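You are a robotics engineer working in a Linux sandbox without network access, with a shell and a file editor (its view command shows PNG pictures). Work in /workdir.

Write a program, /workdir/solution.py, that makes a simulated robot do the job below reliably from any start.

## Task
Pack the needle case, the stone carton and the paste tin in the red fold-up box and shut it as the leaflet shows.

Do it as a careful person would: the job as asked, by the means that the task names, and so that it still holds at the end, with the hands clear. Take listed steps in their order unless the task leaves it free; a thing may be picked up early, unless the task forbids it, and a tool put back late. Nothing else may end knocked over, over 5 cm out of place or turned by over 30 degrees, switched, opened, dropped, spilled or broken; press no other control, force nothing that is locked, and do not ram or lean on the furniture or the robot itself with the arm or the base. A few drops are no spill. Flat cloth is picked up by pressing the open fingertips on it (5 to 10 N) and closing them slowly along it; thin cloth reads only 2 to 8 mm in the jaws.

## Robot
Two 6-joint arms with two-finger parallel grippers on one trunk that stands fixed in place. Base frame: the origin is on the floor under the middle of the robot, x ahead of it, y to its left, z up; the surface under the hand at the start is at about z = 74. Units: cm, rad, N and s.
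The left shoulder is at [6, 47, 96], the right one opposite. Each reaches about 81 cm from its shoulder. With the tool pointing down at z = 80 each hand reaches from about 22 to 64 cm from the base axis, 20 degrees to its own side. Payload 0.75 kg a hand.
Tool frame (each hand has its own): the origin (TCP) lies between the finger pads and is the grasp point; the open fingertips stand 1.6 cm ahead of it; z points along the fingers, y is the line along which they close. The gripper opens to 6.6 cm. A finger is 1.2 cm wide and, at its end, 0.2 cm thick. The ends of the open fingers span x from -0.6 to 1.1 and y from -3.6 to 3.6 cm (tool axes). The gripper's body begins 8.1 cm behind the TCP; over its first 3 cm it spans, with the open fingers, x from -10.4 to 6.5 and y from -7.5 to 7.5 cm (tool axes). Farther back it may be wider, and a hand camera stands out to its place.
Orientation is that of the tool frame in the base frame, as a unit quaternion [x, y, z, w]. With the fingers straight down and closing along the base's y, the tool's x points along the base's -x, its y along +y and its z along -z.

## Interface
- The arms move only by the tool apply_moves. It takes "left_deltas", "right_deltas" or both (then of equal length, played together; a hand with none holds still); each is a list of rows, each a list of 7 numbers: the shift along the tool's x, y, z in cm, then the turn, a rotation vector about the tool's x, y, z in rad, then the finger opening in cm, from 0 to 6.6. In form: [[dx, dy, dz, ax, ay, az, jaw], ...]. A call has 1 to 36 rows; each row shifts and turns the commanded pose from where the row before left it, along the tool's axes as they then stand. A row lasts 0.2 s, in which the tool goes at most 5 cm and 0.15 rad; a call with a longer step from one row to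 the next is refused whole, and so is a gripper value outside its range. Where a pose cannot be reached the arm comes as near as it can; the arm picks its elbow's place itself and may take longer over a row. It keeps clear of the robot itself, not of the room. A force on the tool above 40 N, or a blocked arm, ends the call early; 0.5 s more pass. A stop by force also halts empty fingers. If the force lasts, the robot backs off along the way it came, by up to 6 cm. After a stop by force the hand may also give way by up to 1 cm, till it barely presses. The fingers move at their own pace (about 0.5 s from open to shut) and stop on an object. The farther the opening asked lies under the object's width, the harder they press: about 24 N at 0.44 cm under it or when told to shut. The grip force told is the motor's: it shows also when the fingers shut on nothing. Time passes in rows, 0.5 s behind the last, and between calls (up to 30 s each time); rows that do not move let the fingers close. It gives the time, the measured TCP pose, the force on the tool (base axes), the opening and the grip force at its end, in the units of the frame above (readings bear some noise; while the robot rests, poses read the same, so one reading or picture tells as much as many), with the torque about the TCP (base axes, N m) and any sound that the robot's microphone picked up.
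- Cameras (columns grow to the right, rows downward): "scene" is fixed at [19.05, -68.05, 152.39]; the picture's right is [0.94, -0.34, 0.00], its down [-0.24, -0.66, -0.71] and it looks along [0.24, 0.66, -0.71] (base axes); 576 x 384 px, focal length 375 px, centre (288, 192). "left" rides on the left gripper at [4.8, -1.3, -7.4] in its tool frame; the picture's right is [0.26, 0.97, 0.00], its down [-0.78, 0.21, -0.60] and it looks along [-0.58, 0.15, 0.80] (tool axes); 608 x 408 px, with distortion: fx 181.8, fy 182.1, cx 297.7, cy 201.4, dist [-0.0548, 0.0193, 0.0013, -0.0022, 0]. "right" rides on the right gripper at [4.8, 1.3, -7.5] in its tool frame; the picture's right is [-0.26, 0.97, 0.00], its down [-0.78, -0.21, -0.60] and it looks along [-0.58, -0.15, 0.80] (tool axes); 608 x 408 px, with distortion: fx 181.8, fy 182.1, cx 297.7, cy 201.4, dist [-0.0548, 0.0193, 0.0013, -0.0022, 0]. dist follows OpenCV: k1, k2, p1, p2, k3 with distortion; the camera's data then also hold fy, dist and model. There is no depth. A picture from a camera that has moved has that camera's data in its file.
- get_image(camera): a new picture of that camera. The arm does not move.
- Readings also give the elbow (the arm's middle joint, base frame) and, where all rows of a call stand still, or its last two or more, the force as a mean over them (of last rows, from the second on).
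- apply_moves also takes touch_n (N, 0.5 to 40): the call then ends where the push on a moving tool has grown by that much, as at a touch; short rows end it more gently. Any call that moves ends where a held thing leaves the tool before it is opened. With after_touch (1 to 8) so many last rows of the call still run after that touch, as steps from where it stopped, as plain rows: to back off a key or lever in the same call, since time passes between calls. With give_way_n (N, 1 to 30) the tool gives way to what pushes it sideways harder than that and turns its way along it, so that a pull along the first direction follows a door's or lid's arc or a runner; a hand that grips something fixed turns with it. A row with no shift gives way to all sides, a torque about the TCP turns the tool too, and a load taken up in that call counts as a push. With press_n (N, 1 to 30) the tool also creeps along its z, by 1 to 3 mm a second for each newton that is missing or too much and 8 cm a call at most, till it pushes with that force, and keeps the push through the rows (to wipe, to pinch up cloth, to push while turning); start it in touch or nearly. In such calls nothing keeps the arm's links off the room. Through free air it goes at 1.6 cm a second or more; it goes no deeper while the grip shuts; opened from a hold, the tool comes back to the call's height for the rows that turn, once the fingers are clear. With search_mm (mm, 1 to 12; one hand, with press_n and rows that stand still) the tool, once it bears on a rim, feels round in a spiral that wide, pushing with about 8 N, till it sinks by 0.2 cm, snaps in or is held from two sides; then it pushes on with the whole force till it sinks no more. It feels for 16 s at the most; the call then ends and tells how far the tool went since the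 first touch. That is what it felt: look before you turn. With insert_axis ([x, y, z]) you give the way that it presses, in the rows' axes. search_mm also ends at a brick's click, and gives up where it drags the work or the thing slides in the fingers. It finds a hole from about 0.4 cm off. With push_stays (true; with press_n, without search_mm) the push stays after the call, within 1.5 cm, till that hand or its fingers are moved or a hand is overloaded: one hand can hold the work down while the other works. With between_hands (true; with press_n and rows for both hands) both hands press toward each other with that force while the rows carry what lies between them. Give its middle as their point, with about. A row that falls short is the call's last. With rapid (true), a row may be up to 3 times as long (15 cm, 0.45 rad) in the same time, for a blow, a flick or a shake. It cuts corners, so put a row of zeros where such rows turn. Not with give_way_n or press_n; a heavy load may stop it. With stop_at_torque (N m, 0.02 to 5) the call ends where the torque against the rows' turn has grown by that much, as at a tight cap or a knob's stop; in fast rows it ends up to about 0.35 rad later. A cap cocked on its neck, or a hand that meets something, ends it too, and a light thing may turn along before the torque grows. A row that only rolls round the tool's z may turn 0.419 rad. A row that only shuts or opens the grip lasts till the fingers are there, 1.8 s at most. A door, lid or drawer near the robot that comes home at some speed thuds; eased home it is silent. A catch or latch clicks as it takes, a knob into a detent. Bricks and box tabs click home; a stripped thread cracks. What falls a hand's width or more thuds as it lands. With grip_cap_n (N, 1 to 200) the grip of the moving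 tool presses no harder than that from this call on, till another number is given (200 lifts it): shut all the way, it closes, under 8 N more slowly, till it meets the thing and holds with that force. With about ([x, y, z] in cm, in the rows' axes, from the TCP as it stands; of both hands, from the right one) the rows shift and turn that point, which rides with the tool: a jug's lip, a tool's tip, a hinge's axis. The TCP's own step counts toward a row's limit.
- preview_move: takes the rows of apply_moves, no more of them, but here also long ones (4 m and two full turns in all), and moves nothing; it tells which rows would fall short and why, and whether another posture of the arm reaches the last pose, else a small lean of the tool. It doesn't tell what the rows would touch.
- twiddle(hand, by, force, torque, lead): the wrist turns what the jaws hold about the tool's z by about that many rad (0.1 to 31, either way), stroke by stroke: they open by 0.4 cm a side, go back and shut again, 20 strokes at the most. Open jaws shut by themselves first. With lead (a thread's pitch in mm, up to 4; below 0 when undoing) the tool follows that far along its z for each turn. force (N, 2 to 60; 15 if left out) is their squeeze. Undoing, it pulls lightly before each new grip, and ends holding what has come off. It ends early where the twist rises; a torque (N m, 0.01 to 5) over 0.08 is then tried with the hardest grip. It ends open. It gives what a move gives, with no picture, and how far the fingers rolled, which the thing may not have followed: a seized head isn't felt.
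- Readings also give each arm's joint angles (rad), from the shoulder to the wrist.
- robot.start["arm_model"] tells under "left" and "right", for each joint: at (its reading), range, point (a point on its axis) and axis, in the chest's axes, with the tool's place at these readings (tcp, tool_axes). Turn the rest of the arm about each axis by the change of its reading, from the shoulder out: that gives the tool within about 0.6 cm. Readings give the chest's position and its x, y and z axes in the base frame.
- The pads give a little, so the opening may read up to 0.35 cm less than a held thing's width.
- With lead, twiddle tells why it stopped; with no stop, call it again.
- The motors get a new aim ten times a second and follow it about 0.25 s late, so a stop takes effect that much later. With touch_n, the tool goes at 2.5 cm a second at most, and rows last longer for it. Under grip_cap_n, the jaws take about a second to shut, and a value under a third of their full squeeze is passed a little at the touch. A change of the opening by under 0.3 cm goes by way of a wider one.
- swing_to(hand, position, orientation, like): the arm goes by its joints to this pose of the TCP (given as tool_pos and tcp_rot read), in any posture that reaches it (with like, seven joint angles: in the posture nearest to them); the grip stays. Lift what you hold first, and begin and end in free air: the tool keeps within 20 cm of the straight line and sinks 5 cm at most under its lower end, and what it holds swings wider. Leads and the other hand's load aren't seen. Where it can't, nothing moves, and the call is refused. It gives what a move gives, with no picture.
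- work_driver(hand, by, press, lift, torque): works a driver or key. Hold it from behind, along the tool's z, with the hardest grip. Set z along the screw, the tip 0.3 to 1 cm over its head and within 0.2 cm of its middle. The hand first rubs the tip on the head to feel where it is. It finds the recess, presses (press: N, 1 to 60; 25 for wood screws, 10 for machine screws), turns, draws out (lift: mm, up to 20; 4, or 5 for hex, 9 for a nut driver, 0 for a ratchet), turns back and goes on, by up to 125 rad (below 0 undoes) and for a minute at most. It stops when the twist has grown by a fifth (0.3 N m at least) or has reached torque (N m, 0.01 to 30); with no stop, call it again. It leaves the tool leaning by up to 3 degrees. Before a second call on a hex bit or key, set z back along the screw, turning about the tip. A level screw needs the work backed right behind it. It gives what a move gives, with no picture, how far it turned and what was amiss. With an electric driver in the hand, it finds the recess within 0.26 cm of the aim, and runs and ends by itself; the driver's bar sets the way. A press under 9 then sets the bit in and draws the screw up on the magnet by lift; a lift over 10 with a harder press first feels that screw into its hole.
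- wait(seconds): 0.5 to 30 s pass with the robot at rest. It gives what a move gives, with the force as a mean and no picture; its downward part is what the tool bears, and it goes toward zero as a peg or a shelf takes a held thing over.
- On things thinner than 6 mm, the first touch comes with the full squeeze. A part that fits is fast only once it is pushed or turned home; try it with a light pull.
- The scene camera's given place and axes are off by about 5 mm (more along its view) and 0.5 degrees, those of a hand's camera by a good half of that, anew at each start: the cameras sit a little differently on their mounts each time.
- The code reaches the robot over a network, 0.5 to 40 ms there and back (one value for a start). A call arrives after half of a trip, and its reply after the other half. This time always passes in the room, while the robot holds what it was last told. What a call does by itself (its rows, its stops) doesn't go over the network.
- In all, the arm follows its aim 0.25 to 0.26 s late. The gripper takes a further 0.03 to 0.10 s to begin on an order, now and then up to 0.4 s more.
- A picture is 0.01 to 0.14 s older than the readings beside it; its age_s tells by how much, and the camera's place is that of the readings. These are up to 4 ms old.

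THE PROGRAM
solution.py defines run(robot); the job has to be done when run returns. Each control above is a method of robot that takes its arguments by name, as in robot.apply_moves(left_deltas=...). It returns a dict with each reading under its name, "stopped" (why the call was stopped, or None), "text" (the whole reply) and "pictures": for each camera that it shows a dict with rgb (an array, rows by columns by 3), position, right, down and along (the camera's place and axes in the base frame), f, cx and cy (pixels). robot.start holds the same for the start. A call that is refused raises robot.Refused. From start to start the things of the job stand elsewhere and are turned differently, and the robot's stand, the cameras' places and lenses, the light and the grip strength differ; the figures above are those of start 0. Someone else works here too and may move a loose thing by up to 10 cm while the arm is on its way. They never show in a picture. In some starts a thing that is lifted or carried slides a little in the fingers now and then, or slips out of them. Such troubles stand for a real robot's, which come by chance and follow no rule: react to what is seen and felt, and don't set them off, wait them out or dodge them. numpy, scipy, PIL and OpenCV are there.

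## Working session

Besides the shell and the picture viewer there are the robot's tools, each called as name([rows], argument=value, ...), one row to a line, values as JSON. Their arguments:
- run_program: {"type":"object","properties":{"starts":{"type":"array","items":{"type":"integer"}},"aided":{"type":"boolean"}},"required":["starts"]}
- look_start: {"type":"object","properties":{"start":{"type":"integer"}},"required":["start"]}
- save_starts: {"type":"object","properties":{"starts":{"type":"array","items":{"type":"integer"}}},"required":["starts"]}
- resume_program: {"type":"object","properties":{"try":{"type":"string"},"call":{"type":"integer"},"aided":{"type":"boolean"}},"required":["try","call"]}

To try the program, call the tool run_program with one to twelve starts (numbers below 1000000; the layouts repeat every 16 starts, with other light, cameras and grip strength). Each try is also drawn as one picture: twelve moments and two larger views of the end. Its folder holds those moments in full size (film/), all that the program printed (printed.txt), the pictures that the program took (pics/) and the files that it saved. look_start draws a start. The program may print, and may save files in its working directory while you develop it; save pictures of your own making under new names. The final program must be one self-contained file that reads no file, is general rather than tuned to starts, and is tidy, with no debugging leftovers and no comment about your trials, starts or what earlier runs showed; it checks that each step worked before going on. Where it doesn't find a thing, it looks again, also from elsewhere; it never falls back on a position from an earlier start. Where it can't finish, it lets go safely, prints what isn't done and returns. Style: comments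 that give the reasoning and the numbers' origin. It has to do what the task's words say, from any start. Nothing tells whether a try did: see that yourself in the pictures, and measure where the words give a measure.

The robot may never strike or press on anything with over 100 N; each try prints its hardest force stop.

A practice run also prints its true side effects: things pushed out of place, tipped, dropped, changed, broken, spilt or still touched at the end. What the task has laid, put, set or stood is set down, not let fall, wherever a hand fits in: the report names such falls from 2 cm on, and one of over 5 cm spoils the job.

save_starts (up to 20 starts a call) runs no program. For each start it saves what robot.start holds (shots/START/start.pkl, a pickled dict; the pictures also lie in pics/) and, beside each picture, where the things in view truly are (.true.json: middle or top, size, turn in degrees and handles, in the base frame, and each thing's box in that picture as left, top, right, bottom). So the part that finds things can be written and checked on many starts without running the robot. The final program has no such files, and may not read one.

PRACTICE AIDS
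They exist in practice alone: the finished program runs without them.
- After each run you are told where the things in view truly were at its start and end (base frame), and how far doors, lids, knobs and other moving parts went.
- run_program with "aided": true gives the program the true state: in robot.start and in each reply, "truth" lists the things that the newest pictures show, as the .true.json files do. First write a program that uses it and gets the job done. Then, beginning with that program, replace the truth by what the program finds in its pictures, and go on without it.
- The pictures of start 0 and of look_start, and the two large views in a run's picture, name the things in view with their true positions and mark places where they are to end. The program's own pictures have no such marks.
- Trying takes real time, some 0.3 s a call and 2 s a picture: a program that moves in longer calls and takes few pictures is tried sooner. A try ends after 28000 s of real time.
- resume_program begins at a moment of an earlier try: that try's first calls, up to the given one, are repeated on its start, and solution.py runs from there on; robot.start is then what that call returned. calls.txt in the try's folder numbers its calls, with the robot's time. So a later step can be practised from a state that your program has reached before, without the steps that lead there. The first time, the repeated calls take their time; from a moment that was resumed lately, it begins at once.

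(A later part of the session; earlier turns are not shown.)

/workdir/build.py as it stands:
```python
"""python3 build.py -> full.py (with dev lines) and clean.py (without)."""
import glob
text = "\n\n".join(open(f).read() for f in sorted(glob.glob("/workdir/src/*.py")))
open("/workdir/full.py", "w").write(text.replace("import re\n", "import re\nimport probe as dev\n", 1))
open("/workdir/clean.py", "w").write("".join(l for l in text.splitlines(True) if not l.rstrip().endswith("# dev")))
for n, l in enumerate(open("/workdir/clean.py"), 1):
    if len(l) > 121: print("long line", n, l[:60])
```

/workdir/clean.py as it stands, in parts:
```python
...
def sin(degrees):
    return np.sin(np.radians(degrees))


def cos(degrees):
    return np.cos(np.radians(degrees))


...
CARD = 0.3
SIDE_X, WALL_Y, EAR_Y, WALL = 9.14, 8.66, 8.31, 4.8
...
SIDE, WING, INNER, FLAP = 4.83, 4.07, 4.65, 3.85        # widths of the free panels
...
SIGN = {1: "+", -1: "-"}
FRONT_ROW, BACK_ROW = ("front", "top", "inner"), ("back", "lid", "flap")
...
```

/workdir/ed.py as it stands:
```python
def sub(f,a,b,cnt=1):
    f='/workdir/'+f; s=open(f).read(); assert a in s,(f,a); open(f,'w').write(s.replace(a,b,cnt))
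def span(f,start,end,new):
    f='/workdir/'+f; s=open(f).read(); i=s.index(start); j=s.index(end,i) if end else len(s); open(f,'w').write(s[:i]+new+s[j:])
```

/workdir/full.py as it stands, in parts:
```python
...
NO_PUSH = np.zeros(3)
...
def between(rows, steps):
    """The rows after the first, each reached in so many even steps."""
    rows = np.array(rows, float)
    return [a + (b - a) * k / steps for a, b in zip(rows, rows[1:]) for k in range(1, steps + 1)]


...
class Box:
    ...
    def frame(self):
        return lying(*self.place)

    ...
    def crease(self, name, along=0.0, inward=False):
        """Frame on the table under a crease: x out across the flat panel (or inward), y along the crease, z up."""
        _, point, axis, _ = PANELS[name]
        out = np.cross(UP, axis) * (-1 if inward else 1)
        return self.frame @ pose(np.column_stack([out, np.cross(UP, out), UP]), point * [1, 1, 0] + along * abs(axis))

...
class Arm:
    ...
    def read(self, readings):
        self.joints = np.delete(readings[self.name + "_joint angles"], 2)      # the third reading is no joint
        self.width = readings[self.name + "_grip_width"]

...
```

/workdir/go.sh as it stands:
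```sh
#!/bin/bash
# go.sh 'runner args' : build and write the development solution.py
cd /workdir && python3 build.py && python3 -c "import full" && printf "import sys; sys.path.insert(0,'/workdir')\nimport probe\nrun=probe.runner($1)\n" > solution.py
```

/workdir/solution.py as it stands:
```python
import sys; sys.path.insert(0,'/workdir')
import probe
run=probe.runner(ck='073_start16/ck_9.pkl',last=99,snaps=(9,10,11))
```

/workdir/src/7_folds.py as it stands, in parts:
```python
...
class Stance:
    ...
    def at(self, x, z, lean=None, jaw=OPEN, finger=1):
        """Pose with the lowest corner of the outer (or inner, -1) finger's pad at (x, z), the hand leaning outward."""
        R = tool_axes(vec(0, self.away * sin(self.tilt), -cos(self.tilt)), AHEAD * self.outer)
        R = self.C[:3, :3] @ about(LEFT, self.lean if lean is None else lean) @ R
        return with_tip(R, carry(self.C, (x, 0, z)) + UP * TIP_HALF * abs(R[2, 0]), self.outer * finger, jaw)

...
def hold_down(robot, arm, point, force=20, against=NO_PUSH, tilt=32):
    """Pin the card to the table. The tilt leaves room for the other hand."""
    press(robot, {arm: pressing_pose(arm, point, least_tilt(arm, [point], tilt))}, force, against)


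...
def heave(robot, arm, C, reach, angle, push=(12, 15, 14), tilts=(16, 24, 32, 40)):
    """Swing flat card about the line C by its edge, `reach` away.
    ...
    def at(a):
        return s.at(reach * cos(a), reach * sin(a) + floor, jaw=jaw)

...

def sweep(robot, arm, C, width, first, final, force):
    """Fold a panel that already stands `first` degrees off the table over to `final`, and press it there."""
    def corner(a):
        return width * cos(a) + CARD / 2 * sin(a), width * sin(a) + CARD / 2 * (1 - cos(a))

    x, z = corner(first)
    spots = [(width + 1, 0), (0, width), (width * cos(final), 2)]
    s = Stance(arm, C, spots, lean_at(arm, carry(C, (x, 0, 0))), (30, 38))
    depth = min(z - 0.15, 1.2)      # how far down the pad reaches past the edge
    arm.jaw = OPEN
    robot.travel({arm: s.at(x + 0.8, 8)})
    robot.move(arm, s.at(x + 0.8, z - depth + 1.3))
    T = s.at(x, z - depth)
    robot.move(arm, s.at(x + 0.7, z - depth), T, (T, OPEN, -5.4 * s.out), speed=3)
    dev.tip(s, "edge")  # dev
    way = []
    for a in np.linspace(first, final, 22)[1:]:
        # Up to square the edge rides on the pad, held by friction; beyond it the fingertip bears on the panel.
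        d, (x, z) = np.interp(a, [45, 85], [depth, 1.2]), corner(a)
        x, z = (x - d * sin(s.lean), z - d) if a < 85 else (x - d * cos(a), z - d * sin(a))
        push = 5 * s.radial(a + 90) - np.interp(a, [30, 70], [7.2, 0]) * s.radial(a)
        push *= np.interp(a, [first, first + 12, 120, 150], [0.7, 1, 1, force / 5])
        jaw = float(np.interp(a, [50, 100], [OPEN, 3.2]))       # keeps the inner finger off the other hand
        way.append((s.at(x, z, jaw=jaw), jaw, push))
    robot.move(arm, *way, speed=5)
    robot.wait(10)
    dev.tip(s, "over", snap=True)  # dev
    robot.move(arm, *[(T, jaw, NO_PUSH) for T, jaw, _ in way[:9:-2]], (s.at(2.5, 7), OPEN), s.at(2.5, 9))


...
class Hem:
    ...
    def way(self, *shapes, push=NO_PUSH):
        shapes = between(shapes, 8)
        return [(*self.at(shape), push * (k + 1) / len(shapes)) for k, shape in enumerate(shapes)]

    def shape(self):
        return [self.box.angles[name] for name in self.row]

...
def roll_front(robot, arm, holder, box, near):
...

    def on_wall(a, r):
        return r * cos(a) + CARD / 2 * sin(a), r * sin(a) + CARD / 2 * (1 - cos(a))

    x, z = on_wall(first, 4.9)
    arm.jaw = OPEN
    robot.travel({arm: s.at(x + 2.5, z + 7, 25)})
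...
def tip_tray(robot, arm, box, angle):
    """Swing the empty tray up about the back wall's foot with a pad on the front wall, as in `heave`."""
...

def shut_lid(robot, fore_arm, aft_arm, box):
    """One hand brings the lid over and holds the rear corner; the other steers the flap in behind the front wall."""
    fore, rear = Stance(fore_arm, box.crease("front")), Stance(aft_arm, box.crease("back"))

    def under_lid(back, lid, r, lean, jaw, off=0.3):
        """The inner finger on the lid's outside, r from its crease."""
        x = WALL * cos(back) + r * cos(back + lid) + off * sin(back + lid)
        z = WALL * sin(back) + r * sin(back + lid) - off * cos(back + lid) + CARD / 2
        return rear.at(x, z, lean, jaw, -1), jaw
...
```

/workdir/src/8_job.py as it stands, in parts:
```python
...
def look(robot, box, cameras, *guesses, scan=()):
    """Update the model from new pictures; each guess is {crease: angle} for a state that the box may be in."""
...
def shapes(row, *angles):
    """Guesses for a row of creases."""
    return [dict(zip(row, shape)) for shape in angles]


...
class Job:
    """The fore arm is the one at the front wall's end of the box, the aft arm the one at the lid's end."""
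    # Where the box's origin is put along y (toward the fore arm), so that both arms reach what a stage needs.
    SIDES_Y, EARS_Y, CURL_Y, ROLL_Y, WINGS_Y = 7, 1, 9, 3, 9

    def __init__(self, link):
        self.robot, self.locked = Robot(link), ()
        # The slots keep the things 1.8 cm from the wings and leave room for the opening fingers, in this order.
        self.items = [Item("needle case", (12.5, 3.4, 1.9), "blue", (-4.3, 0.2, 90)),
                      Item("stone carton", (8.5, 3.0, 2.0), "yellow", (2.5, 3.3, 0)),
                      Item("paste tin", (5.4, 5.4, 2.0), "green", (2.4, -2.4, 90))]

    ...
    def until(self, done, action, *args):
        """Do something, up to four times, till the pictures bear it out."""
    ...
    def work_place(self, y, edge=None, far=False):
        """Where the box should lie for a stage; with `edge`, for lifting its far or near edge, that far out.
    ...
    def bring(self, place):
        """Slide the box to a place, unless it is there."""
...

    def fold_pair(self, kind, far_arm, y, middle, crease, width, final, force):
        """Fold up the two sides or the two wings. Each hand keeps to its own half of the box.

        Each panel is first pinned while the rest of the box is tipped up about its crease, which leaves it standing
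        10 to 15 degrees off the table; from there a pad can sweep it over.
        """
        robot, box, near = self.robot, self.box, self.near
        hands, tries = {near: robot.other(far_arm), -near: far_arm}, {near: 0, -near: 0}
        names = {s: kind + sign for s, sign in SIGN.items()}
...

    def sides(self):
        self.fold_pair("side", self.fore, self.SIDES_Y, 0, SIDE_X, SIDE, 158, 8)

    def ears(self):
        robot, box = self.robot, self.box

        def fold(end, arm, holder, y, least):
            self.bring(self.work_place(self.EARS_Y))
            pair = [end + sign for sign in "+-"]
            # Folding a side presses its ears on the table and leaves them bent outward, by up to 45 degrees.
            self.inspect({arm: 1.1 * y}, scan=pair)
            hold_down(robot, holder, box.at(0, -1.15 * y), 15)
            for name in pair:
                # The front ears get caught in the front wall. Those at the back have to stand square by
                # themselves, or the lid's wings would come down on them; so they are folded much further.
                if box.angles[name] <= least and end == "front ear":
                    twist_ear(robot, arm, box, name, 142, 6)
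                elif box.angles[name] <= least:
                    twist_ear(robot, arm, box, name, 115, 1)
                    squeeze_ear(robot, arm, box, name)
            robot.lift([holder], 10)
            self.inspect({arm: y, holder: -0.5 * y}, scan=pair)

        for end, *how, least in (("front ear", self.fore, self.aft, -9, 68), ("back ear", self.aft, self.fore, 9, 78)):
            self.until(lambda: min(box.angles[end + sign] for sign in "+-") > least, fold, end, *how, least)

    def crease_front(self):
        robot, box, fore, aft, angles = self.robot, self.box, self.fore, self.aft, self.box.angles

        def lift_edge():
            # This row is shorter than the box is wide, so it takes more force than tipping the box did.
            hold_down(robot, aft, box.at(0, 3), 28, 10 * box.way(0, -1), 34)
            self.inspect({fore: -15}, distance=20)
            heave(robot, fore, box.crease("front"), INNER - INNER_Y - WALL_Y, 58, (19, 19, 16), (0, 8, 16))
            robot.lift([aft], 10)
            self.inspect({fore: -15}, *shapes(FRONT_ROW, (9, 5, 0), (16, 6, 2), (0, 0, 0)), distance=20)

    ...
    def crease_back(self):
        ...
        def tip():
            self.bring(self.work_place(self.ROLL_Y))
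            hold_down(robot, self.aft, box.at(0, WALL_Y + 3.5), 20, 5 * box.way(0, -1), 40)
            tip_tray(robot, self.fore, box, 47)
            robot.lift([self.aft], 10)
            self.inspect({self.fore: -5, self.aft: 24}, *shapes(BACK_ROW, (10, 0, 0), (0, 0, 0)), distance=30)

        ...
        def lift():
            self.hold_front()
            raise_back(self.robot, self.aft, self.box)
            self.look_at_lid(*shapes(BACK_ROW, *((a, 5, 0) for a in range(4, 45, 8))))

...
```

View /workdir/v/a.png

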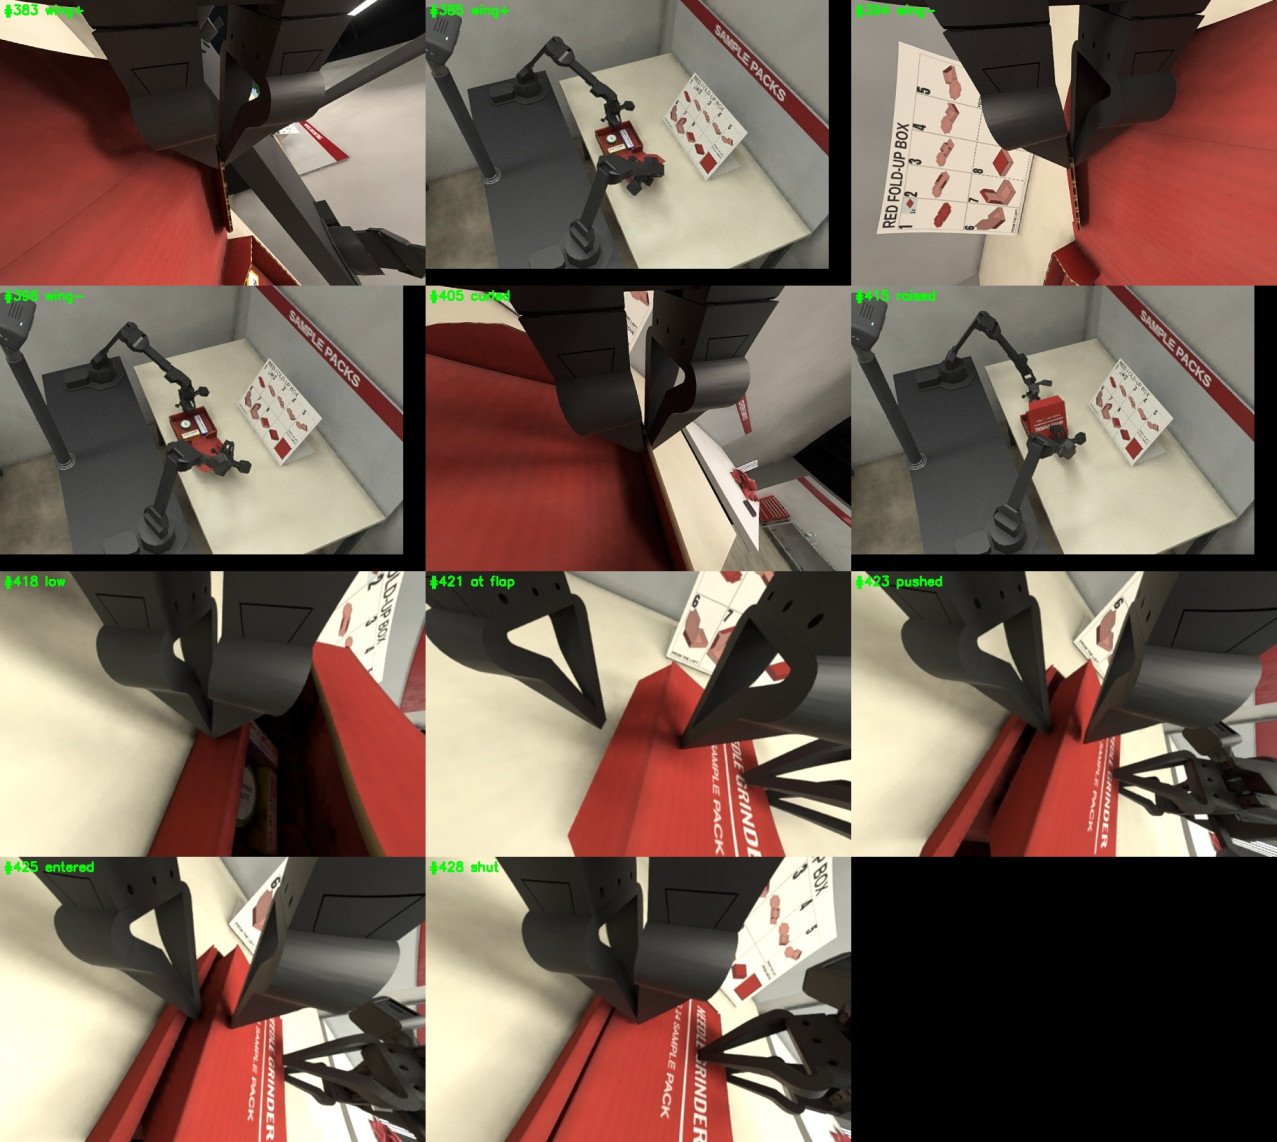

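```bash
cd /workdir && python3 - <<'E'
from ed import *
span('src/8_job.py','    def fold_pair(','    def ears(self):','''    def sides(self):
        """Fold up the two sides. Each hand keeps to its own half of the box.

        Each side is first pinned while the rest of the blank is tipped up about its crease, which leaves it
        standing 10 to 15 degrees off the table; from there a pad can sweep it over.
        """
        robot, box, near, angles = self.robot, self.box, self.near, self.box.angles
        hands, tries = {near: self.aft, -near: self.fore}, {near: 0, -near: 0}
        names = {s: "side" + sign for s, sign in SIGN.items()}

        def tip():
            # The flatter side is pinned. The more the other one stands up already, the better the pad takes it.
            s = min(tries, key=lambda s: angles[names[s]] + 2 * tries[s])
            tries[s] += 1
            self.bring(self.work_place(self.SIDES_Y, SIDE_X + SIDE, far=s == near))
            C = box.crease(names[s], inward=True)
            hold_down(robot, hands[s], box.at(s * (SIDE_X + 2.3), 0), 20, 5 * C[:3, 0], 30)
            heave(robot, hands[-s], C, 2 * SIDE_X + SIDE, 47)
            robot.lift([hands[s]], 9)
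            look(robot, box, robot.arms, *({names[s]: a, names[-s]: angles[names[-s]]} for a in (14, 0)))

        def fold(s, name):
            self.bring(self.work_place(self.SIDES_Y, SIDE_X + SIDE, far=s != near))
            stagger = 2 * box.way(0, 1)[1] * hands[s].side      # each hand a little toward its own shoulder
            C = box.crease(name, stagger)
            hold_down(robot, hands[-s], box.at(-4.5 * s, -stagger), 20, 4 * C[:3, 0])
            sweep_side(robot, hands[s], C, angles[name])
            robot.lift([hands[-s]], 9)
            look(robot, box, robot.arms, {name: 88}, {name: 55}, {name: angles[name]})

        for least, of in ((3, max), (7, min)):
            self.until(lambda: of(angles[name] for name in names.values()) > least, tip)
        for s in (-near, near):
            self.until(lambda: angles[names[s]] > 78, fold, s, names[s])

''')
sub('src/8_job.py','SIDES_Y, EARS_Y, CURL_Y, ROLL_Y, WINGS_Y = 7, 1, 9, 3, 9','SIDES_Y, EARS_Y, CURL_Y, ROLL_Y = 7, 1, 9, 3')
sub('src/8_job.py','tip_tray(robot, self.fore, box, 47)','tip_tray(robot, self.fore, box, 39)')
sub('src/8_job.py','*shapes(BACK_ROW, (10, 0, 0), (0, 0, 0))','*shapes(BACK_ROW, (9, 0, 0), (0, 0, 0))')
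sub('src/7_folds.py','''def sweep(robot, arm, C, width, first, final, force):
    """Fold a panel that already stands `first` degrees off the table over to `final`, and press it there."""
    def corner(a):
        return width * cos(a) + CARD / 2 * sin(a), width * sin(a) + CARD / 2 * (1 - cos(a))

    x, z = corner(first)
    spots = [(width + 1, 0), (0, width), (width * cos(final), 2)]
''','''def on_panel(angle, r):
    """The point (x, z) of a panel's outside that is r from its crease, in the crease's frame."""
    return r * cos(angle) + CARD / 2 * sin(angle), r * sin(angle) + CARD / 2 * (1 - cos(angle))


def sweep_side(robot, arm, C, first, final=158):
    """Fold a side that already stands `first` degrees off the table over to `final`, and press it there."""
    x, z = on_panel(first, SIDE)
    spots = [(SIDE + 1, 0), (0, SIDE), (SIDE * cos(final), 2)]
''')
sub('src/7_folds.py','[depth, 1.2]), corner(a)','[depth, 1.2]), on_panel(a, SIDE)')
sub('src/7_folds.py','[0.7, 1, 1, force / 5]','[0.7, 1, 1, 1.6]')
sub('src/7_folds.py','''
    def on_wall(a, r):
        return r * cos(a) + CARD / 2 * sin(a), r * sin(a) + CARD / 2 * (1 - cos(a))

    x, z = on_wall(first, 4.9)''','''    x, z = on_panel(first, 4.9)''')
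sub('src/7_folds.py','on_wall(','on_panel(',9)
E
grep -n "shapes" src/7_folds.py; cat dry.py; cat sl.py
```

```text
248:    def way(self, *shapes, push=NO_PUSH):
249:        shapes = between(shapes, 8)
250:        return [(*self.at(shape), push * (k + 1) / len(shapes)) for k, shape in enumerate(shapes)]
446:    shapes = [(50, 10, 13, 68, 0), (62, 28, 11, 66, 1), (72, 38, 7.5, 65, 5.5), (80, 40, 5.8, 65, OPEN)]
447:    shapes = [(back, lid, 13.3, 68, 0)] + [shape for shape in shapes[:-1] if shape[0] > back] + shapes[-1:]
448:    robot.move(aft_arm, *[under_lid(*shape) for shape in between(shapes, 4)])
458:    shapes = [(19, 16, 6.2), (19, 20, 4.7), (19, 31, 3.4), (18, 45, 2.6)]
459:    robot.move(fore_arm, *[on_lid(*shape) for shape in between(shapes, 4)], speed=4)
"""Kinematic dry run: python3 dry.py [layouts] [seeds]"""
import sys, pickle, json, glob, types, traceback, collections, numpy as np
import clean as F
from clean import *
np.set_printoptions(precision=1,suppress=True,linewidth=200)
class Refused(Exception): pass
def where():
    return '/'.join(f.name for f in traceback.extract_stack() if f.filename.endswith('clean.py') and f.name not in ('follow','move','until','rows','<dictcomp>','<listcomp>','<lambda>'))
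def dry(k,seed,foot=None):
    rng=np.random.default_rng(seed*100+k)
    st=pickle.load(open(f'shots/{k}/start.pkl','rb'))
    t=json.load(open(glob.glob(f'shots/{k}/**/*scene.true.json',recursive=True)[0])); t=t if isinstance(t,list) else t.get('things',t)
    true={x['name']:vec(*x['centre'][:2],x['yaw']) for x in t if 'yaw' in x and 'centre' in x}
    S=types.SimpleNamespace(held=None,rows=0,calls=0,worst={},item=None)
    def note(kind,value,limit):
        if value<limit:
            key=(kind,where())
            S.worst[key]=min(S.worst.get(key,9e9),value)
    class Link:
        start=st
        def reply(s):
            r={'text':'heard: click','stopped':None}
            for a in job.robot.arms:
                r[a.name+'_joint angles']=np.insert(a.motor_joints(a.goal),2,0); r[a.name+'_grip_width']=a.jaw if a.jaw>0 or not S.held else S.held
            return r
        def wait(s,seconds): S.rows+=seconds*5; return s.reply()
        def swing_to(s,**k):
            r=s.reply(); r[k['hand']+'_joint angles']=np.array(k['like']); return r
        def apply_moves(s,**k):
            arms=job.robot.arms; n=len(next(iter(k.values()))); S.rows+=n+2.5; S.calls+=1
            w=where(); travel=w.endswith('travel')
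            box=getattr(job,'box',None)
            if box is not None and travel:
                pts=placed(panel_frames(box.frame,box.angles),RIM_PANEL,RIM_POINT)[::2]
            for i in range(n):
                P={a:(a.passed[i][1] if a.name+'_deltas' in k else a.goal) for a in arms}
                H={a:a.hull(P[a]) for a in arms}
                (A,r),(B,q)=H.values()
                note('arm-arm'+('' if 'twist' not in w else ' '+sys._getframe(3).f_locals.get('name','')),np.min(np.linalg.norm(A[:,None]-B,axis=2)-r[:,None]-q),0.8)
                for a in arms:
                    if a.name+'_deltas' not in k: continue
                    j=a.motor_joints(P[a]); m=np.r_[j-a.kin.LOW,a.kin.HIGH-j]
                    note('joint %d %s'%(np.argmin(m)%6+1,a.name[0]),np.degrees(m.min()),2.5)
                    note('elbow '+a.name[0],np.degrees(j[2]-a.kin.CRANK),8)
                    note('wrist '+a.name[0],np.degrees(j[4]),3)
                    C,r=H[a]; x,y,z=C.T
                    note('leaflet '+a.name[0],np.min(np.where((abs(y)<23+r)&(z<TABLE_Z+32),(S.foot-x)*cos(28)+(z-TABLE_Z)*sin(28)-r,9)),0.2)
                    note('platform '+a.name[0],np.min(np.hypot(np.maximum(x-PLATFORM_X,0),np.maximum(z-PLATFORM_Z,0))[:15]-r[:15]),0.8)
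                    note('table '+a.name[0],np.min((z-TABLE_Z-r)[:9]),0.5)
                    if box is not None and travel:
                        note('box '+a.name[0],np.min(np.linalg.norm(C[:,None]-pts,axis=2)-r[:,None]),0.7)
                    for it in job.items:
                        if it.place is not None and it is not S.item and z.min()<TABLE_Z+8:
                            L=np.abs(carry(inverse(lying(*it.place)),C)-[0,0,1])-np.array(it.size)/2
                            note('item '+it.name[:5]+' '+a.name[0],np.min(np.linalg.norm(np.maximum(L,0),axis=1)-r),0.5)
            return s.reply()
    Link.Refused=Refused
    job=Job(Link())
    S.foot=foot or FOOT.get(k,60)
    def calibrate(robot):
        for a in robot.arms: robot.swing(a,a.parked())
        b=true['red fold-up box']
        for a in robot.arms:
            V=list(viewpoints(a,carry(lying(*b),(0,3,0)))); note('viewpoints',len(V),9)
            for T in V: robot.travel({a:T})
            robot.travel({a:a.parked()})
        for a in robot.arms:
            m=a.motor_joints(a.goal); a.offsets=np.radians(rng.normal(0,1,6)*[0.6,0.8,0.8,3.5,2,3.5]); a.goal=a.kin.forward(m+a.offsets)
        return Box(b)
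    def look(robot,box,cams,*guesses,scan=()):
        box.place=box.place+rng.normal(0,1,3)*[0.15,0.3,0.6]
        g=dict(guesses[0]) if guesses else {}
        if 'back' in g and len(guesses)>5: g={'back':rng.uniform(20,32),'lid':0,**({'flap':63} if 'flap' in g else {})}
        if g.get('back')==90 or not g or len(guesses)==1: box.angles.update(g)
        else: box.angles.update({n:v+rng.uniform(-4,4) for n,v in g.items()})
        for n in scan:
            if 'ear' in n and box.angles[n]==0: box.angles[n]=rng.uniform(-48,-12)
    def see(self,pictures):
        if self.place is None: self.place=true[self.name]
        if S.item is self and S.put: self.place=S.target
        return 0.1
    def move_item(robot,box,item,others,target):
        S.held,S.item,S.put,S.target=item.size[1],item,False,target
        try: MOVE(robot,box,item,others,target)
        finally: S.held=S.item=None
    def measure(self,*a): S.put=True
    F.calibrate,F.look,F.move_item,Item.see,Item.measure=calibrate,look,move_item,see,measure
    F.leaflet_foot=lambda *a:S.foot; Robot.picture=lambda *a:None
    def until(self,done,action,*args):
        for _ in range(3):
            action(*args)
            if done(): return
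        raise Stuck('not done '+action.__name__)
    Job.until=until
    try:
        for text,stage in job.stages(): stage()
        job.let_go()
    except Stuck as e: print(k,seed,'STUCK',text,e,[f.name for f in traceback.extract_tb(sys.exc_info()[2])][3:],job.box.place)
    return S
MOVE=F.move_item
FOOT={14:53}
try: FOOT=pickle.load(open('feet.pkl','rb'))
except Exception: pass
if __name__=='__main__':
    ks=eval(sys.argv[1]) if len(sys.argv)>1 else range(16); seeds=eval(sys.argv[2]) if len(sys.argv)>2 else [0]
    allw=collections.defaultdict(list); times=[]
    for k in ks:
        for seed in seeds:
            S=dry(k,seed); times.append(round(S.rows/5))
            for key,v in S.worst.items(): allw[key].append((round(float(v),1),k))
    for key,v in sorted(allw.items()): print(*key,len(v),sorted(v)[:4])
    print(times)
"""Only what is unusual in a run's log."""
import sys,re,glob
for run in sys.argv[1:]:
  for f in sorted(glob.glob(f'/workdir/runs/{run}*/log.txt')):
    print('==',f.split('/')[-2]); st=''; prev=''; tops=[]; lows=[]; errs=[]
    for l in open(f):
        l=re.sub(r' +',' ',l.strip()).replace('; the commanded pose is now the measured one','')
        if l.startswith('STAGE'): st=l.split()[1]
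        if l.startswith('. top'): tops.append(' '.join(re.findall(r'-?\d+\.\d?',l)[:3:2]))
        if l.startswith('. low') and st!='9': lows.append(re.findall(r'-?\d+\.\d*',l)[2])
        if l.startswith('LOOK'):
            prev=l; m=re.search(r'err (\S+) (\S+)',l)
            if m: errs.append((float(m[1]),float(m[2])))
            bad=[x for x in re.findall(r'(\S+) (-?\d+)\((-?\d+)\)',l) if abs(int(x[1])-int(x[2]))>10 and not (x[1]=='0' and x[0][:2] in('fe','be'))]
            if bad: print(st,l.split(' at ')[0],*['%s %s(%s)'%x for x in bad])
        elif l.startswith('NOT DONE'): print(st,l[:30],'<-',prev[:130])
        elif re.match(r'Trying|travel|foot|END|\[\d+ t=|full\.|\w*Error|calibration',l) and 'left the tool' not in l and 'click' not in l: print(st,l[:170])
        elif l.startswith('ITEM') and (float(re.search(r'\] (\S+)',l)[1])>0.4 or 'SIDE' in l or not l.endswith('tilt 0')): print(st,l)
    if errs: print('tops',' | '.join(tops),'lows',*lows,'err x %.1f..%.1f y %.1f..%.1f'%(min(e[0] for e in errs),max(e[0] for e in errs),min(e[1] for e in errs),max(e[1] for e in errs)))
```

```bash
cd /workdir && python3 - <<'E'
from ed import *
sub('src/7_folds.py','''    def way(self, *shapes, push=NO_PUSH):
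        shapes = between(shapes, 8)
        return [(*self.at(shape), push * (k + 1) / len(shapes)) for k, shape in enumerate(shapes)]''','''    def way(self, *stops, push=NO_PUSH):
        steps = between(stops, 8)
        return [(*self.at(shape), push * (k + 1) / len(steps)) for k, shape in enumerate(steps)]''')
s=open('src/7_folds.py').read()
i=s.index('def shut_lid')
t=s[i:].replace('shapes','stops').replace('for shape in','for stop in').replace('*shape)','*stop)').replace('[shape for','[stop for').replace('if shape[0]','if stop[0]')
open('src/7_folds.py','w').write(s[:i]+t)
sub('dry.py',"""        if 'back' in g and len(guesses)>5: g={'back':rng.uniform(20,32),'lid':0,**({'flap':63} if 'flap' in g else {})}
        if g.get('back')==90 or not g or len(guesses)==1: box.angles.update(g)""","""        if 'back' in g and len(guesses)>5: g={'back':rng.uniform(26,35),'lid':0,'flap':63 if g['flap'] else 0}
        if g.get('back')==9: g={'back':rng.uniform(5,12)}
        if 'back' in g or not g or len(guesses)==1: box.angles.update(g)""")
E
python3 build.py; time python3 dry.py "range(16)" "[1,2]" 2>&1 | cut -c1-200
```

```text
leaflet l sides/fold/sweep_side 6 [(-0.3, 14), (-0.1, 2), (-0.1, 2), (-0.1, 5)]
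leaflet l sides/tip/heave 6 [(-0.4, 5), (-0.3, 14), (-0.3, 14), (-0.2, 2)]
leaflet r sides/fold/sweep_side 2 [(-0.1, 13), (0.1, 13)]
leaflet r sides/tip/heave 2 [(-0.4, 13), (-0.3, 13)]
platform r sides/tip/heave 3 [(0.4, 14), (0.5, 14), (0.7, 2)]
platform r wings/fold/twist_wing 1 [(0.6, 7)]
[795, 794, 794, 808, 834, 824, 774, 786, 801, 800, 835, 835, 790, 790, 781, 783, 794, 794, 784, 784, 784, 787, 785, 795, 795, 798, 783, 780, 819, 834, 782, 781]
real	3m52.371s
user	3m46.676s
sys	0m5.337s
```

```bash
cd /workdir && ./go.sh ""
```

```text
(no output)
```

run_program(starts=[3,6,7,8], aided=true)

```text
start 3: the program ran to its end; ended at 1205 s after 513 calls; force stops 0; side effects: none; picture: runs/076_start3/film.png
truly, at the start (base frame, cm): needle case middle [58.2, 40.7, 74.9], turned 146.0 degrees; red fold-up box inside top [40.6, 18.0, 74.3], turned -155.0 degrees; stone carton middle [61.3, -28.6, 75.0], turned 70.0 degrees; paste tin middle [27.8, 49.3, 75.0], turned -165.0 degrees; red fold-up box middle [40.6, 18.1, 74.1], turned -155.0 degrees; red fold-up box wall top middle [34.7, 30.6, 74.1], turned to -0.0 degrees (shut 90.0, open 0.0); red fold-up box inner wall middle [33.5, 33.0, 74.1], turned to 0.0 degrees (shut 90.0, open 0.0); red fold-up box front wall middle [35.8, 28.1, 74.1], turned to -0.0 degrees (shut 90.0, open 0.0); red fold-up box left front ear middle [46.2, 33.2, 74.1], turned to -0.0 degrees (shut 90.0, open 0.0); red fold-up box right front ear middle [25.3, 23.3, 74.1], turned to -0.0 degrees (shut 90.0, open 0.0); red fold-up box left side middle [51.0, 23.0, 74.1], turned to 0.0 degrees (shut 90.0, open 0.0); red fold-up box right back ear middle [34.8, 3.2, 74.1], turned to 0.0 degrees (shut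 90.0, open 0.0); red fold-up box right side middle [30.1, 13.2, 74.1], turned to 0.0 degrees (shut 90.0, open 0.0); red fold-up box right lid wing middle [40.4, -6.2, 74.1], turned to 0.0 degrees (shut 90.0, open 0.0); red fold-up box back wall middle [45.3, 8.1, 74.1], turned to -0.0 degrees (shut 90.0, open 0.0); red fold-up box left back ear middle [55.7, 13.1, 74.1], turned to 0.0 degrees (shut 90.0, open 0.0)
truly, at the end (base frame, cm): red fold-up box wall top middle [37.6, 11.5, 78.9], turned to 94.4 degrees (shut 90.0, open 0.0); red fold-up box front wall middle [37.6, 11.8, 76.6], turned to 89.4 degrees (shut 90.0, open 0.0); red fold-up box inner wall middle [37.6, 11.1, 76.5], turned to 84.8 degrees (shut 90.0, open 0.0); red fold-up box lid flap middle [37.6, 10.7, 76.3], turned to 84.8 degrees (shut 90.0, open 0.0); red fold-up box back wall middle [36.8, -5.6, 76.6], turned to 87.5 degrees (shut 90.0, open 0.0); red fold-up box lid middle [37.2, 2.5, 78.6], turned to 94.8 degrees (shut 90.0, open 0.0); red fold-up box right side middle [28.1, 3.6, 76.6], turned to 89.8 degrees (shut 90.0, open 0.0); red fold-up box left side middle [46.4, 2.7, 76.6], turned to 89.8 degrees (shut 90.0, open 0.0)
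truly, parts that move: red fold-up box wall top turns from 90 (shut) to 0 (open) degrees: -0 at the start, -0.1 to 107.2 on the way, 94.4 at the end; red fold-up box inner wall turns from 90 (shut) to 0 (open) degrees: 0 at the start, -0.7 to 95.7 on the way, 84.8 at the end; red fold-up box front wall turns from 90 (shut) to 0 (open) degrees: -0 at the start, -0 to 90 on the way, 89.4 at the end; red fold-up box left front ear turns from 90 (shut) to 0 (open) degrees: -0 at the start, -34.2 to 128.4 on the way, 89.6 at the end; red fold-up box right front ear turns from 90 (shut) to 0 (open) degrees: -0 at the start, -53.4 to 131.1 on the way, 86.4 at the end; red fold-up box left side turns from 90 (shut) to 0 (open) degrees: 0 at the start, -0.1 to 148.2 on the way, 89.8 at the end; red fold-up box right back ear turns from 90 (shut) to 0 (open) degrees: 0 at the start, -53.4 to 156.4 on the way, 89.4 at the end; red fold-up box right side turns from 90 (shut) to 0 (open) degrees: 0 at the start, 0 to 153.2 on the way, 89.8 at the end
ok

start 6: the program ran to its end; ended at 1085 s after 481 calls; force stops 0; side effects: none; picture: runs/076_start6/film.png
truly, at the start (base frame, cm): needle case middle [48.3, 40.8, 74.9], turned -31.0 degrees; red fold-up box inside top [43.1, 3.5, 74.3], turned -168.0 degrees; stone carton middle [46.3, -38.0, 75.0], turned 141.0 degrees; paste tin middle [36.6, 36.3, 75.0], turned -40.0 degrees; red fold-up box middle [43.1, 3.7, 74.1], turned -168.0 degrees; red fold-up box inner wall middle [39.7, 19.9, 74.1], turned to 0.0 degrees (shut 90.0, open 0.0); red fold-up box wall top middle [40.3, 17.2, 74.1], turned to -0.0 degrees (shut 90.0, open 0.0); red fold-up box front wall middle [40.8, 14.6, 74.1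], turned to -0.0 degrees (shut 90.0, open 0.0); red fold-up box left front ear middle [52.1, 17.1, 74.1], turned to -0.0 degrees (shut 90.0, open 0.0); red fold-up box right back ear middle [34.0, -9.4, 74.1], turned to 0.0 degrees (shut 90.0, open 0.0); red fold-up box right side middle [31.8, 1.4, 74.1], turned to 0.0 degrees (shut 90.0, open 0.0); red fold-up box right front ear middle [29.5, 12.4, 74.1], turned to -0.0 degrees (shut 90.0, open 0.0); red fold-up box right lid wing middle [37.2, -19.9, 74.1], turned to 0.0 degrees (shut 90.0, open 0.0); red fold-up box back wall middle [45.3, -7.1, 74.1], turned to -0.0 degrees (shut 90.0, open 0.0); red fold-up box left side middle [54.4, 6.0, 74.1], turned to 0.0 degrees (shut 90.0, open 0.0); red fold-up box lid middle [47.5, -17.5, 74.1], turned to 0.0 degrees (shut 90.0, open 0.0)
truly, at the end (base frame, cm): red fold-up box inside top [38.6, 3.6, 74.3], turned -179.0 degrees; red fold-up box wall top middle [38.5, 12.1, 78.9], turned to 94.1 degrees (shut 90.0, open 0.0); red fold-up box front wall middle [38.5, 12.4, 76.6], turned to 89.4 degrees (shut 90.0, open 0.0); red fold-up box inner wall middle [38.5, 11.7, 76.5], turned to 85.1 degrees (shut 90.0, open 0.0); red fold-up box lid flap middle [38.5, 11.3, 76.3], turned to 84.9 degrees (shut 90.0, open 0.0); red fold-up box back wall middle [38.7, -5.0, 76.6], turned to 87.5 degrees (shut 90.0, open 0.0); red fold-up box lid middle [38.6, 3.1, 78.6], turned to 94.8 degrees (shut 90.0, open 0.0); red fold-up box right side middle [29.5, 3.7, 76.6], turned to 89.8 degrees (shut 90.0, open 0.0); red fold-up box right lid wing middle [29.9, 3.2, 76.7], turned to 89.1 degrees (shut 90.0, open 0.0); red fold-up box left side middle [47.8, 3.9, 76.6], turned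 to 89.8 degrees (shut 90.0, open 0.0)
truly, parts that move: red fold-up box inner wall turns from 90 (shut) to 0 (open) degrees: 0 at the start, 0 to 109 on the way, 85.1 at the end; red fold-up box wall top turns from 90 (shut) to 0 (open) degrees: -0 at the start, -0 to 114.4 on the way, 94.1 at the end; red fold-up box front wall turns from 90 (shut) to 0 (open) degrees: -0 at the start, -0 to 90.5 on the way, 89.4 at the end; red fold-up box left front ear turns from 90 (shut) to 0 (open) degrees: -0 at the start, -40.2 to 138.3 on the way, 89.6 at the end; red fold-up box right back ear turns from 90 (shut) to 0 (open) degrees: 0 at the start, -71.5 to 154.8 on the way, 89.4 at the end; red fold-up box right side turns from 90 (shut) to 0 (open) degrees: 0 at the start, 0 to 158.7 on the way, 89.8 at the end; red fold-up box right front ear turns from 90 (shut) to 0 (open) degrees: -0 at the start, -71.5 to 132 on the way, 89.6 at the end; red fold-up box right lid wing turns from 90 (shut) to 0 (open) degrees: 0 at the start, 0 to 150.4 on the way, 89.1 at the end
ok

start 7: the program ran to its end; ended at 541 s after 239 calls; force stops 0; side effects: none; picture: runs/076_start7/film.png
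truly, at the start (base frame, cm): needle case middle [55.8, 36.1, 74.9], turned 55.0 degrees; red fold-up box inside top [42.3, 5.7, 74.3], turned -168.0 degrees; stone carton middle [49.1, -45.3, 75.0], turned 44.0 degrees; paste tin middle [41.7, 33.9, 75.0], turned -173.0 degrees; red fold-up box middle [42.2, 5.9, 74.1], turned -168.0 degrees; red fold-up box right back ear middle [33.3, -7.4, 74.1], turned to 0.0 degrees (shut 90.0, open 0.0); red fold-up box right side middle [30.9, 3.4, 74.1], turned to 0.0 degrees (shut 90.0, open 0.0); red fold-up box right lid wing middle [36.7, -17.8, 74.1], turned to 0.0 degrees (shut 90.0, open 0.0); red fold-up box back wall middle [44.6, -4.9, 74.1], turned to -0.0 degrees (shut 90.0, open 0.0); red fold-up box inner wall middle [38.7, 22.0, 74.1], turned to 0.0 degrees (shut 90.0, open 0.0); red fold-up box wall top middle [39.2, 19.4, 74.1], turned to -0.0 degrees (shut 90.0, open 0.0); red fold-up box lid middle [46.9, -15.2, 74.1], turned to 0.0 degrees (shut 90.0, open 0.0); red fold-up box front wall middle [39.8, 16.7, 74.1], turned to -0.0 degrees (shut 90.0, open 0.0); red fold-up box right front ear middle [28.5, 14.4, 74.1], turned to -0.0 degrees (shut 90.0, open 0.0); red fold-up box left front ear middle [51.1, 19.4, 74.1], turned to -0.0 degrees (shut 90.0, open 0.0); red fold-up box lid flap middle [49.1, -25.1, 74.1], turned to 0.0 degrees (shut 90.0, open 0.0)
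truly, at the end (base frame, cm): needle case middle [55.8, 36.1, 74.9], turned 55.0 degrees; red fold-up box inside top [38.0, 0.8, 74.3], turned -178.0 degrees; stone carton middle [49.1, -45.3, 75.0], turned 44.0 degrees; paste tin middle [47.9, 39.2, 75.0], turned -146.0 degrees; red fold-up box middle [38.0, 1.0, 74.1], turned -178.0 degrees; red fold-up box left back ear middle [44.9, -7.0, 76.8], turned to 93.7 degrees (shut 90.0, open 0.0); red fold-up box right back ear middle [31.5, -7.4, 76.8], turned to 92.9 degrees (shut 90.0, open 0.0); red fold-up box left side middle [47.4, 1.3, 76.6], turned to 84.3 degrees (shut 90.0, open 0.0); red fold-up box inner wall middle [37.5, 17.5, 74.2], turned to -0.2 degrees (shut 90.0, open 0.0); red fold-up box back wall middle [38.3, -10.1, 74.1], turned to 0.0 degrees (shut 90.0, open 0.0); red fold-up box right side middle [28.6, 0.7, 76.6], turned to 83.7 degrees (shut 90.0, open 0.0); red fold-up box wall top middle [37.6, 14.8, 74.2], turned to -0.3 degrees (shut 90.0, open 0.0); red fold-up box left front ear middle [44.2, 10.0, 76.8], turned to 79.8 degrees (shut 90.0, open 0.0); red fold-up box front wall middle [37.6, 12.0, 74.2], turned to 0.3 degrees (shut 90.0, open 0.0); red fold-up box right front ear middle [31.1, 9.8, 76.9], turned to 76.4 degrees (shut 90.0, open 0.0); red fold-up box lid middle [38.6, -20.6, 74.1], turned to -0.0 degrees (shut 90.0, open 0.0)
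truly, parts that move: red fold-up box right back ear turns from 90 (shut) to 0 (open) degrees: 0 at the start, -61.8 to 157.8 on the way, 92.9 at the end; red fold-up box right side turns from 90 (shut) to 0 (open) degrees: 0 at the start, -0.1 to 155.8 on the way, 83.7 at the end; red fold-up box right lid wing turns from 90 (shut) to 0 (open) degrees: 0 at the start, 0 to 4.8 on the way, 1.2 at the end; red fold-up box back wall turns from 90 (shut) to 0 (open) degrees: -0 at the start, -0.6 to 13.8 on the way, 0 at the end; red fold-up box inner wall turns from 90 (shut) to 0 (open) degrees: 0 at the start, -0.2 to 0 on the way, -0.2 at the end; red fold-up box wall top turns from 90 (shut) to 0 (open) degrees: -0 at the start, -0.4 to 0.4 on the way, -0.3 at the end; red fold-up box lid turns from 90 (shut) to 0 (open) degrees: 0 at the start, -0.2 to 5.9 on the way, -0 at the end; red fold-up box front wall turns from 90 (shut) to 0 (open) degrees: -0 at the start, -0 to 2.8 on the way, 0.3 at the end
Traceback (most recent call last):
  File "/workdir/probe.py", line 115, in run
    stage(); save(k+1)
    ~~~~~^^
  File "/workdir/full.py", line 1880, in crease_front
    self.until(lambda: box.height("inner", 0, INNER_Y - INNER) > 0.9, lift_edge)
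    ~~~~~~~~~~^^^^^^^^^^^^^^^^^^^^^^^^^^^^^^^^^^^^^^^^^^^^^^^^^^^^^^^^^^^^^^^^^^
  File "/workdir/full.py", line 1717, in until
    raise Stuck("four attempts did not do it")
full.Stuck: four attempts did not do it

start 8: the program ran to its end; ended at 1097 s after 481 calls; force stops 0; side effects: none; picture: runs/076_start8/film.png
truly, at the start (base frame, cm): needle case middle [31.0, 43.8, 74.9], turned -97.0 degrees; red fold-up box inside top [45.5, 10.3, 74.3], turned 180.0 degrees; stone carton middle [44.4, -32.9, 75.0], turned -178.0 degrees; paste tin middle [28.1, 30.7, 75.0], turned 120.0 degrees; red fold-up box middle [45.5, 10.5, 74.1], turned 180.0 degrees; red fold-up box right back ear middle [33.9, -0.4, 74.1], turned to 0.0 degrees (shut 90.0, open 0.0); red fold-up box right lid wing middle [34.8, -11.3, 74.1], turned to 0.0 degrees (shut 90.0, open 0.0); red fold-up box back wall middle [45.4, -0.6, 74.1], turned to -0.0 degrees (shut 90.0, open 0.0); red fold-up box lid middle [45.3, -11.1, 74.1], turned to 0.0 degrees (shut 90.0, open 0.0); red fold-up box right side middle [33.9, 10.6, 74.1], turned to 0.0 degrees (shut 90.0, open 0.0); red fold-up box lid flap middle [45.2, -21.2, 74.1], turned to 0.0 degrees (shut 90.0, open 0.0); red fold-up box left lid wing middle [55.9, -11.5, 74.1], turned to 0.0 degrees (shut 90.0, open 0.0); red fold-up box left back ear middle [57.0, -0.6, 74.1], turned to 0.0 degrees (shut 90.0, open 0.0); red fold-up box right front ear middle [34.1, 21.9, 74.1], turned to -0.0 degrees (shut 90.0, open 0.0); red fold-up box inner wall middle [45.7, 27.0, 74.1], turned to 0.0 degrees (shut 90.0, open 0.0); red fold-up box wall top middle [45.6, 24.3, 74.1], turned to -0.0 degrees (shut 90.0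, open 0.0)
truly, at the end (base frame, cm): red fold-up box wall top middle [39.2, 13.5, 78.9], turned to 93.9 degrees (shut 90.0, open 0.0); red fold-up box front wall middle [39.3, 13.9, 76.6], turned to 89.4 degrees (shut 90.0, open 0.0); red fold-up box inner wall middle [39.2, 13.2, 76.5], turned to 85.3 degrees (shut 90.0, open 0.0); red fold-up box lid middle [38.8, 4.5, 78.6], turned to 94.8 degrees (shut 90.0, open 0.0); red fold-up box right side middle [29.7, 5.7, 76.6], turned to 90.3 degrees (shut 90.0, open 0.0); red fold-up box right lid wing middle [30.0, 5.2, 76.7], turned to 88.6 degrees (shut 90.0, open 0.0); red fold-up box back wall middle [38.3, -3.6, 76.6], turned to 87.5 degrees (shut 90.0, open 0.0); red fold-up box left side middle [47.9, 4.7, 76.6], turned to 89.8 degrees (shut 90.0, open 0.0)
truly, parts that move: red fold-up box right back ear turns from 90 (shut) to 0 (open) degrees: 0 at the start, -72.9 to 158 on the way, 89.4 at the end; red fold-up box right lid wing turns from 90 (shut) to 0 (open) degrees: 0 at the start, 0 to 149.5 on the way, 88.6 at the end; red fold-up box back wall turns from 90 (shut) to 0 (open) degrees: -0 at the start, -1.4 to 90.6 on the way, 87.5 at the end; red fold-up box lid turns from 90 (shut) to 0 (open) degrees: 0 at the start, -3 to 94.8 on the way, 94.8 at the end; red fold-up box right side turns from 90 (shut) to 0 (open) degrees: 0 at the start, 0 to 159.1 on the way, 90.3 at the end; red fold-up box lid flap turns from 90 (shut) to 0 (open) degrees: 0 at the start, -14.4 to 116.1 on the way, 84.9 at the end; red fold-up box left lid wing turns from 90 (shut) to 0 (open) degrees: 0 at the start, 0 to 149.2 on the way, 88.5 at the end; red fold-up box left back ear turns from 90 (shut) to 0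 (open) degrees: 0 at the start, -40.8 to 155.8 on the way, 89.4 at the end
ok
```

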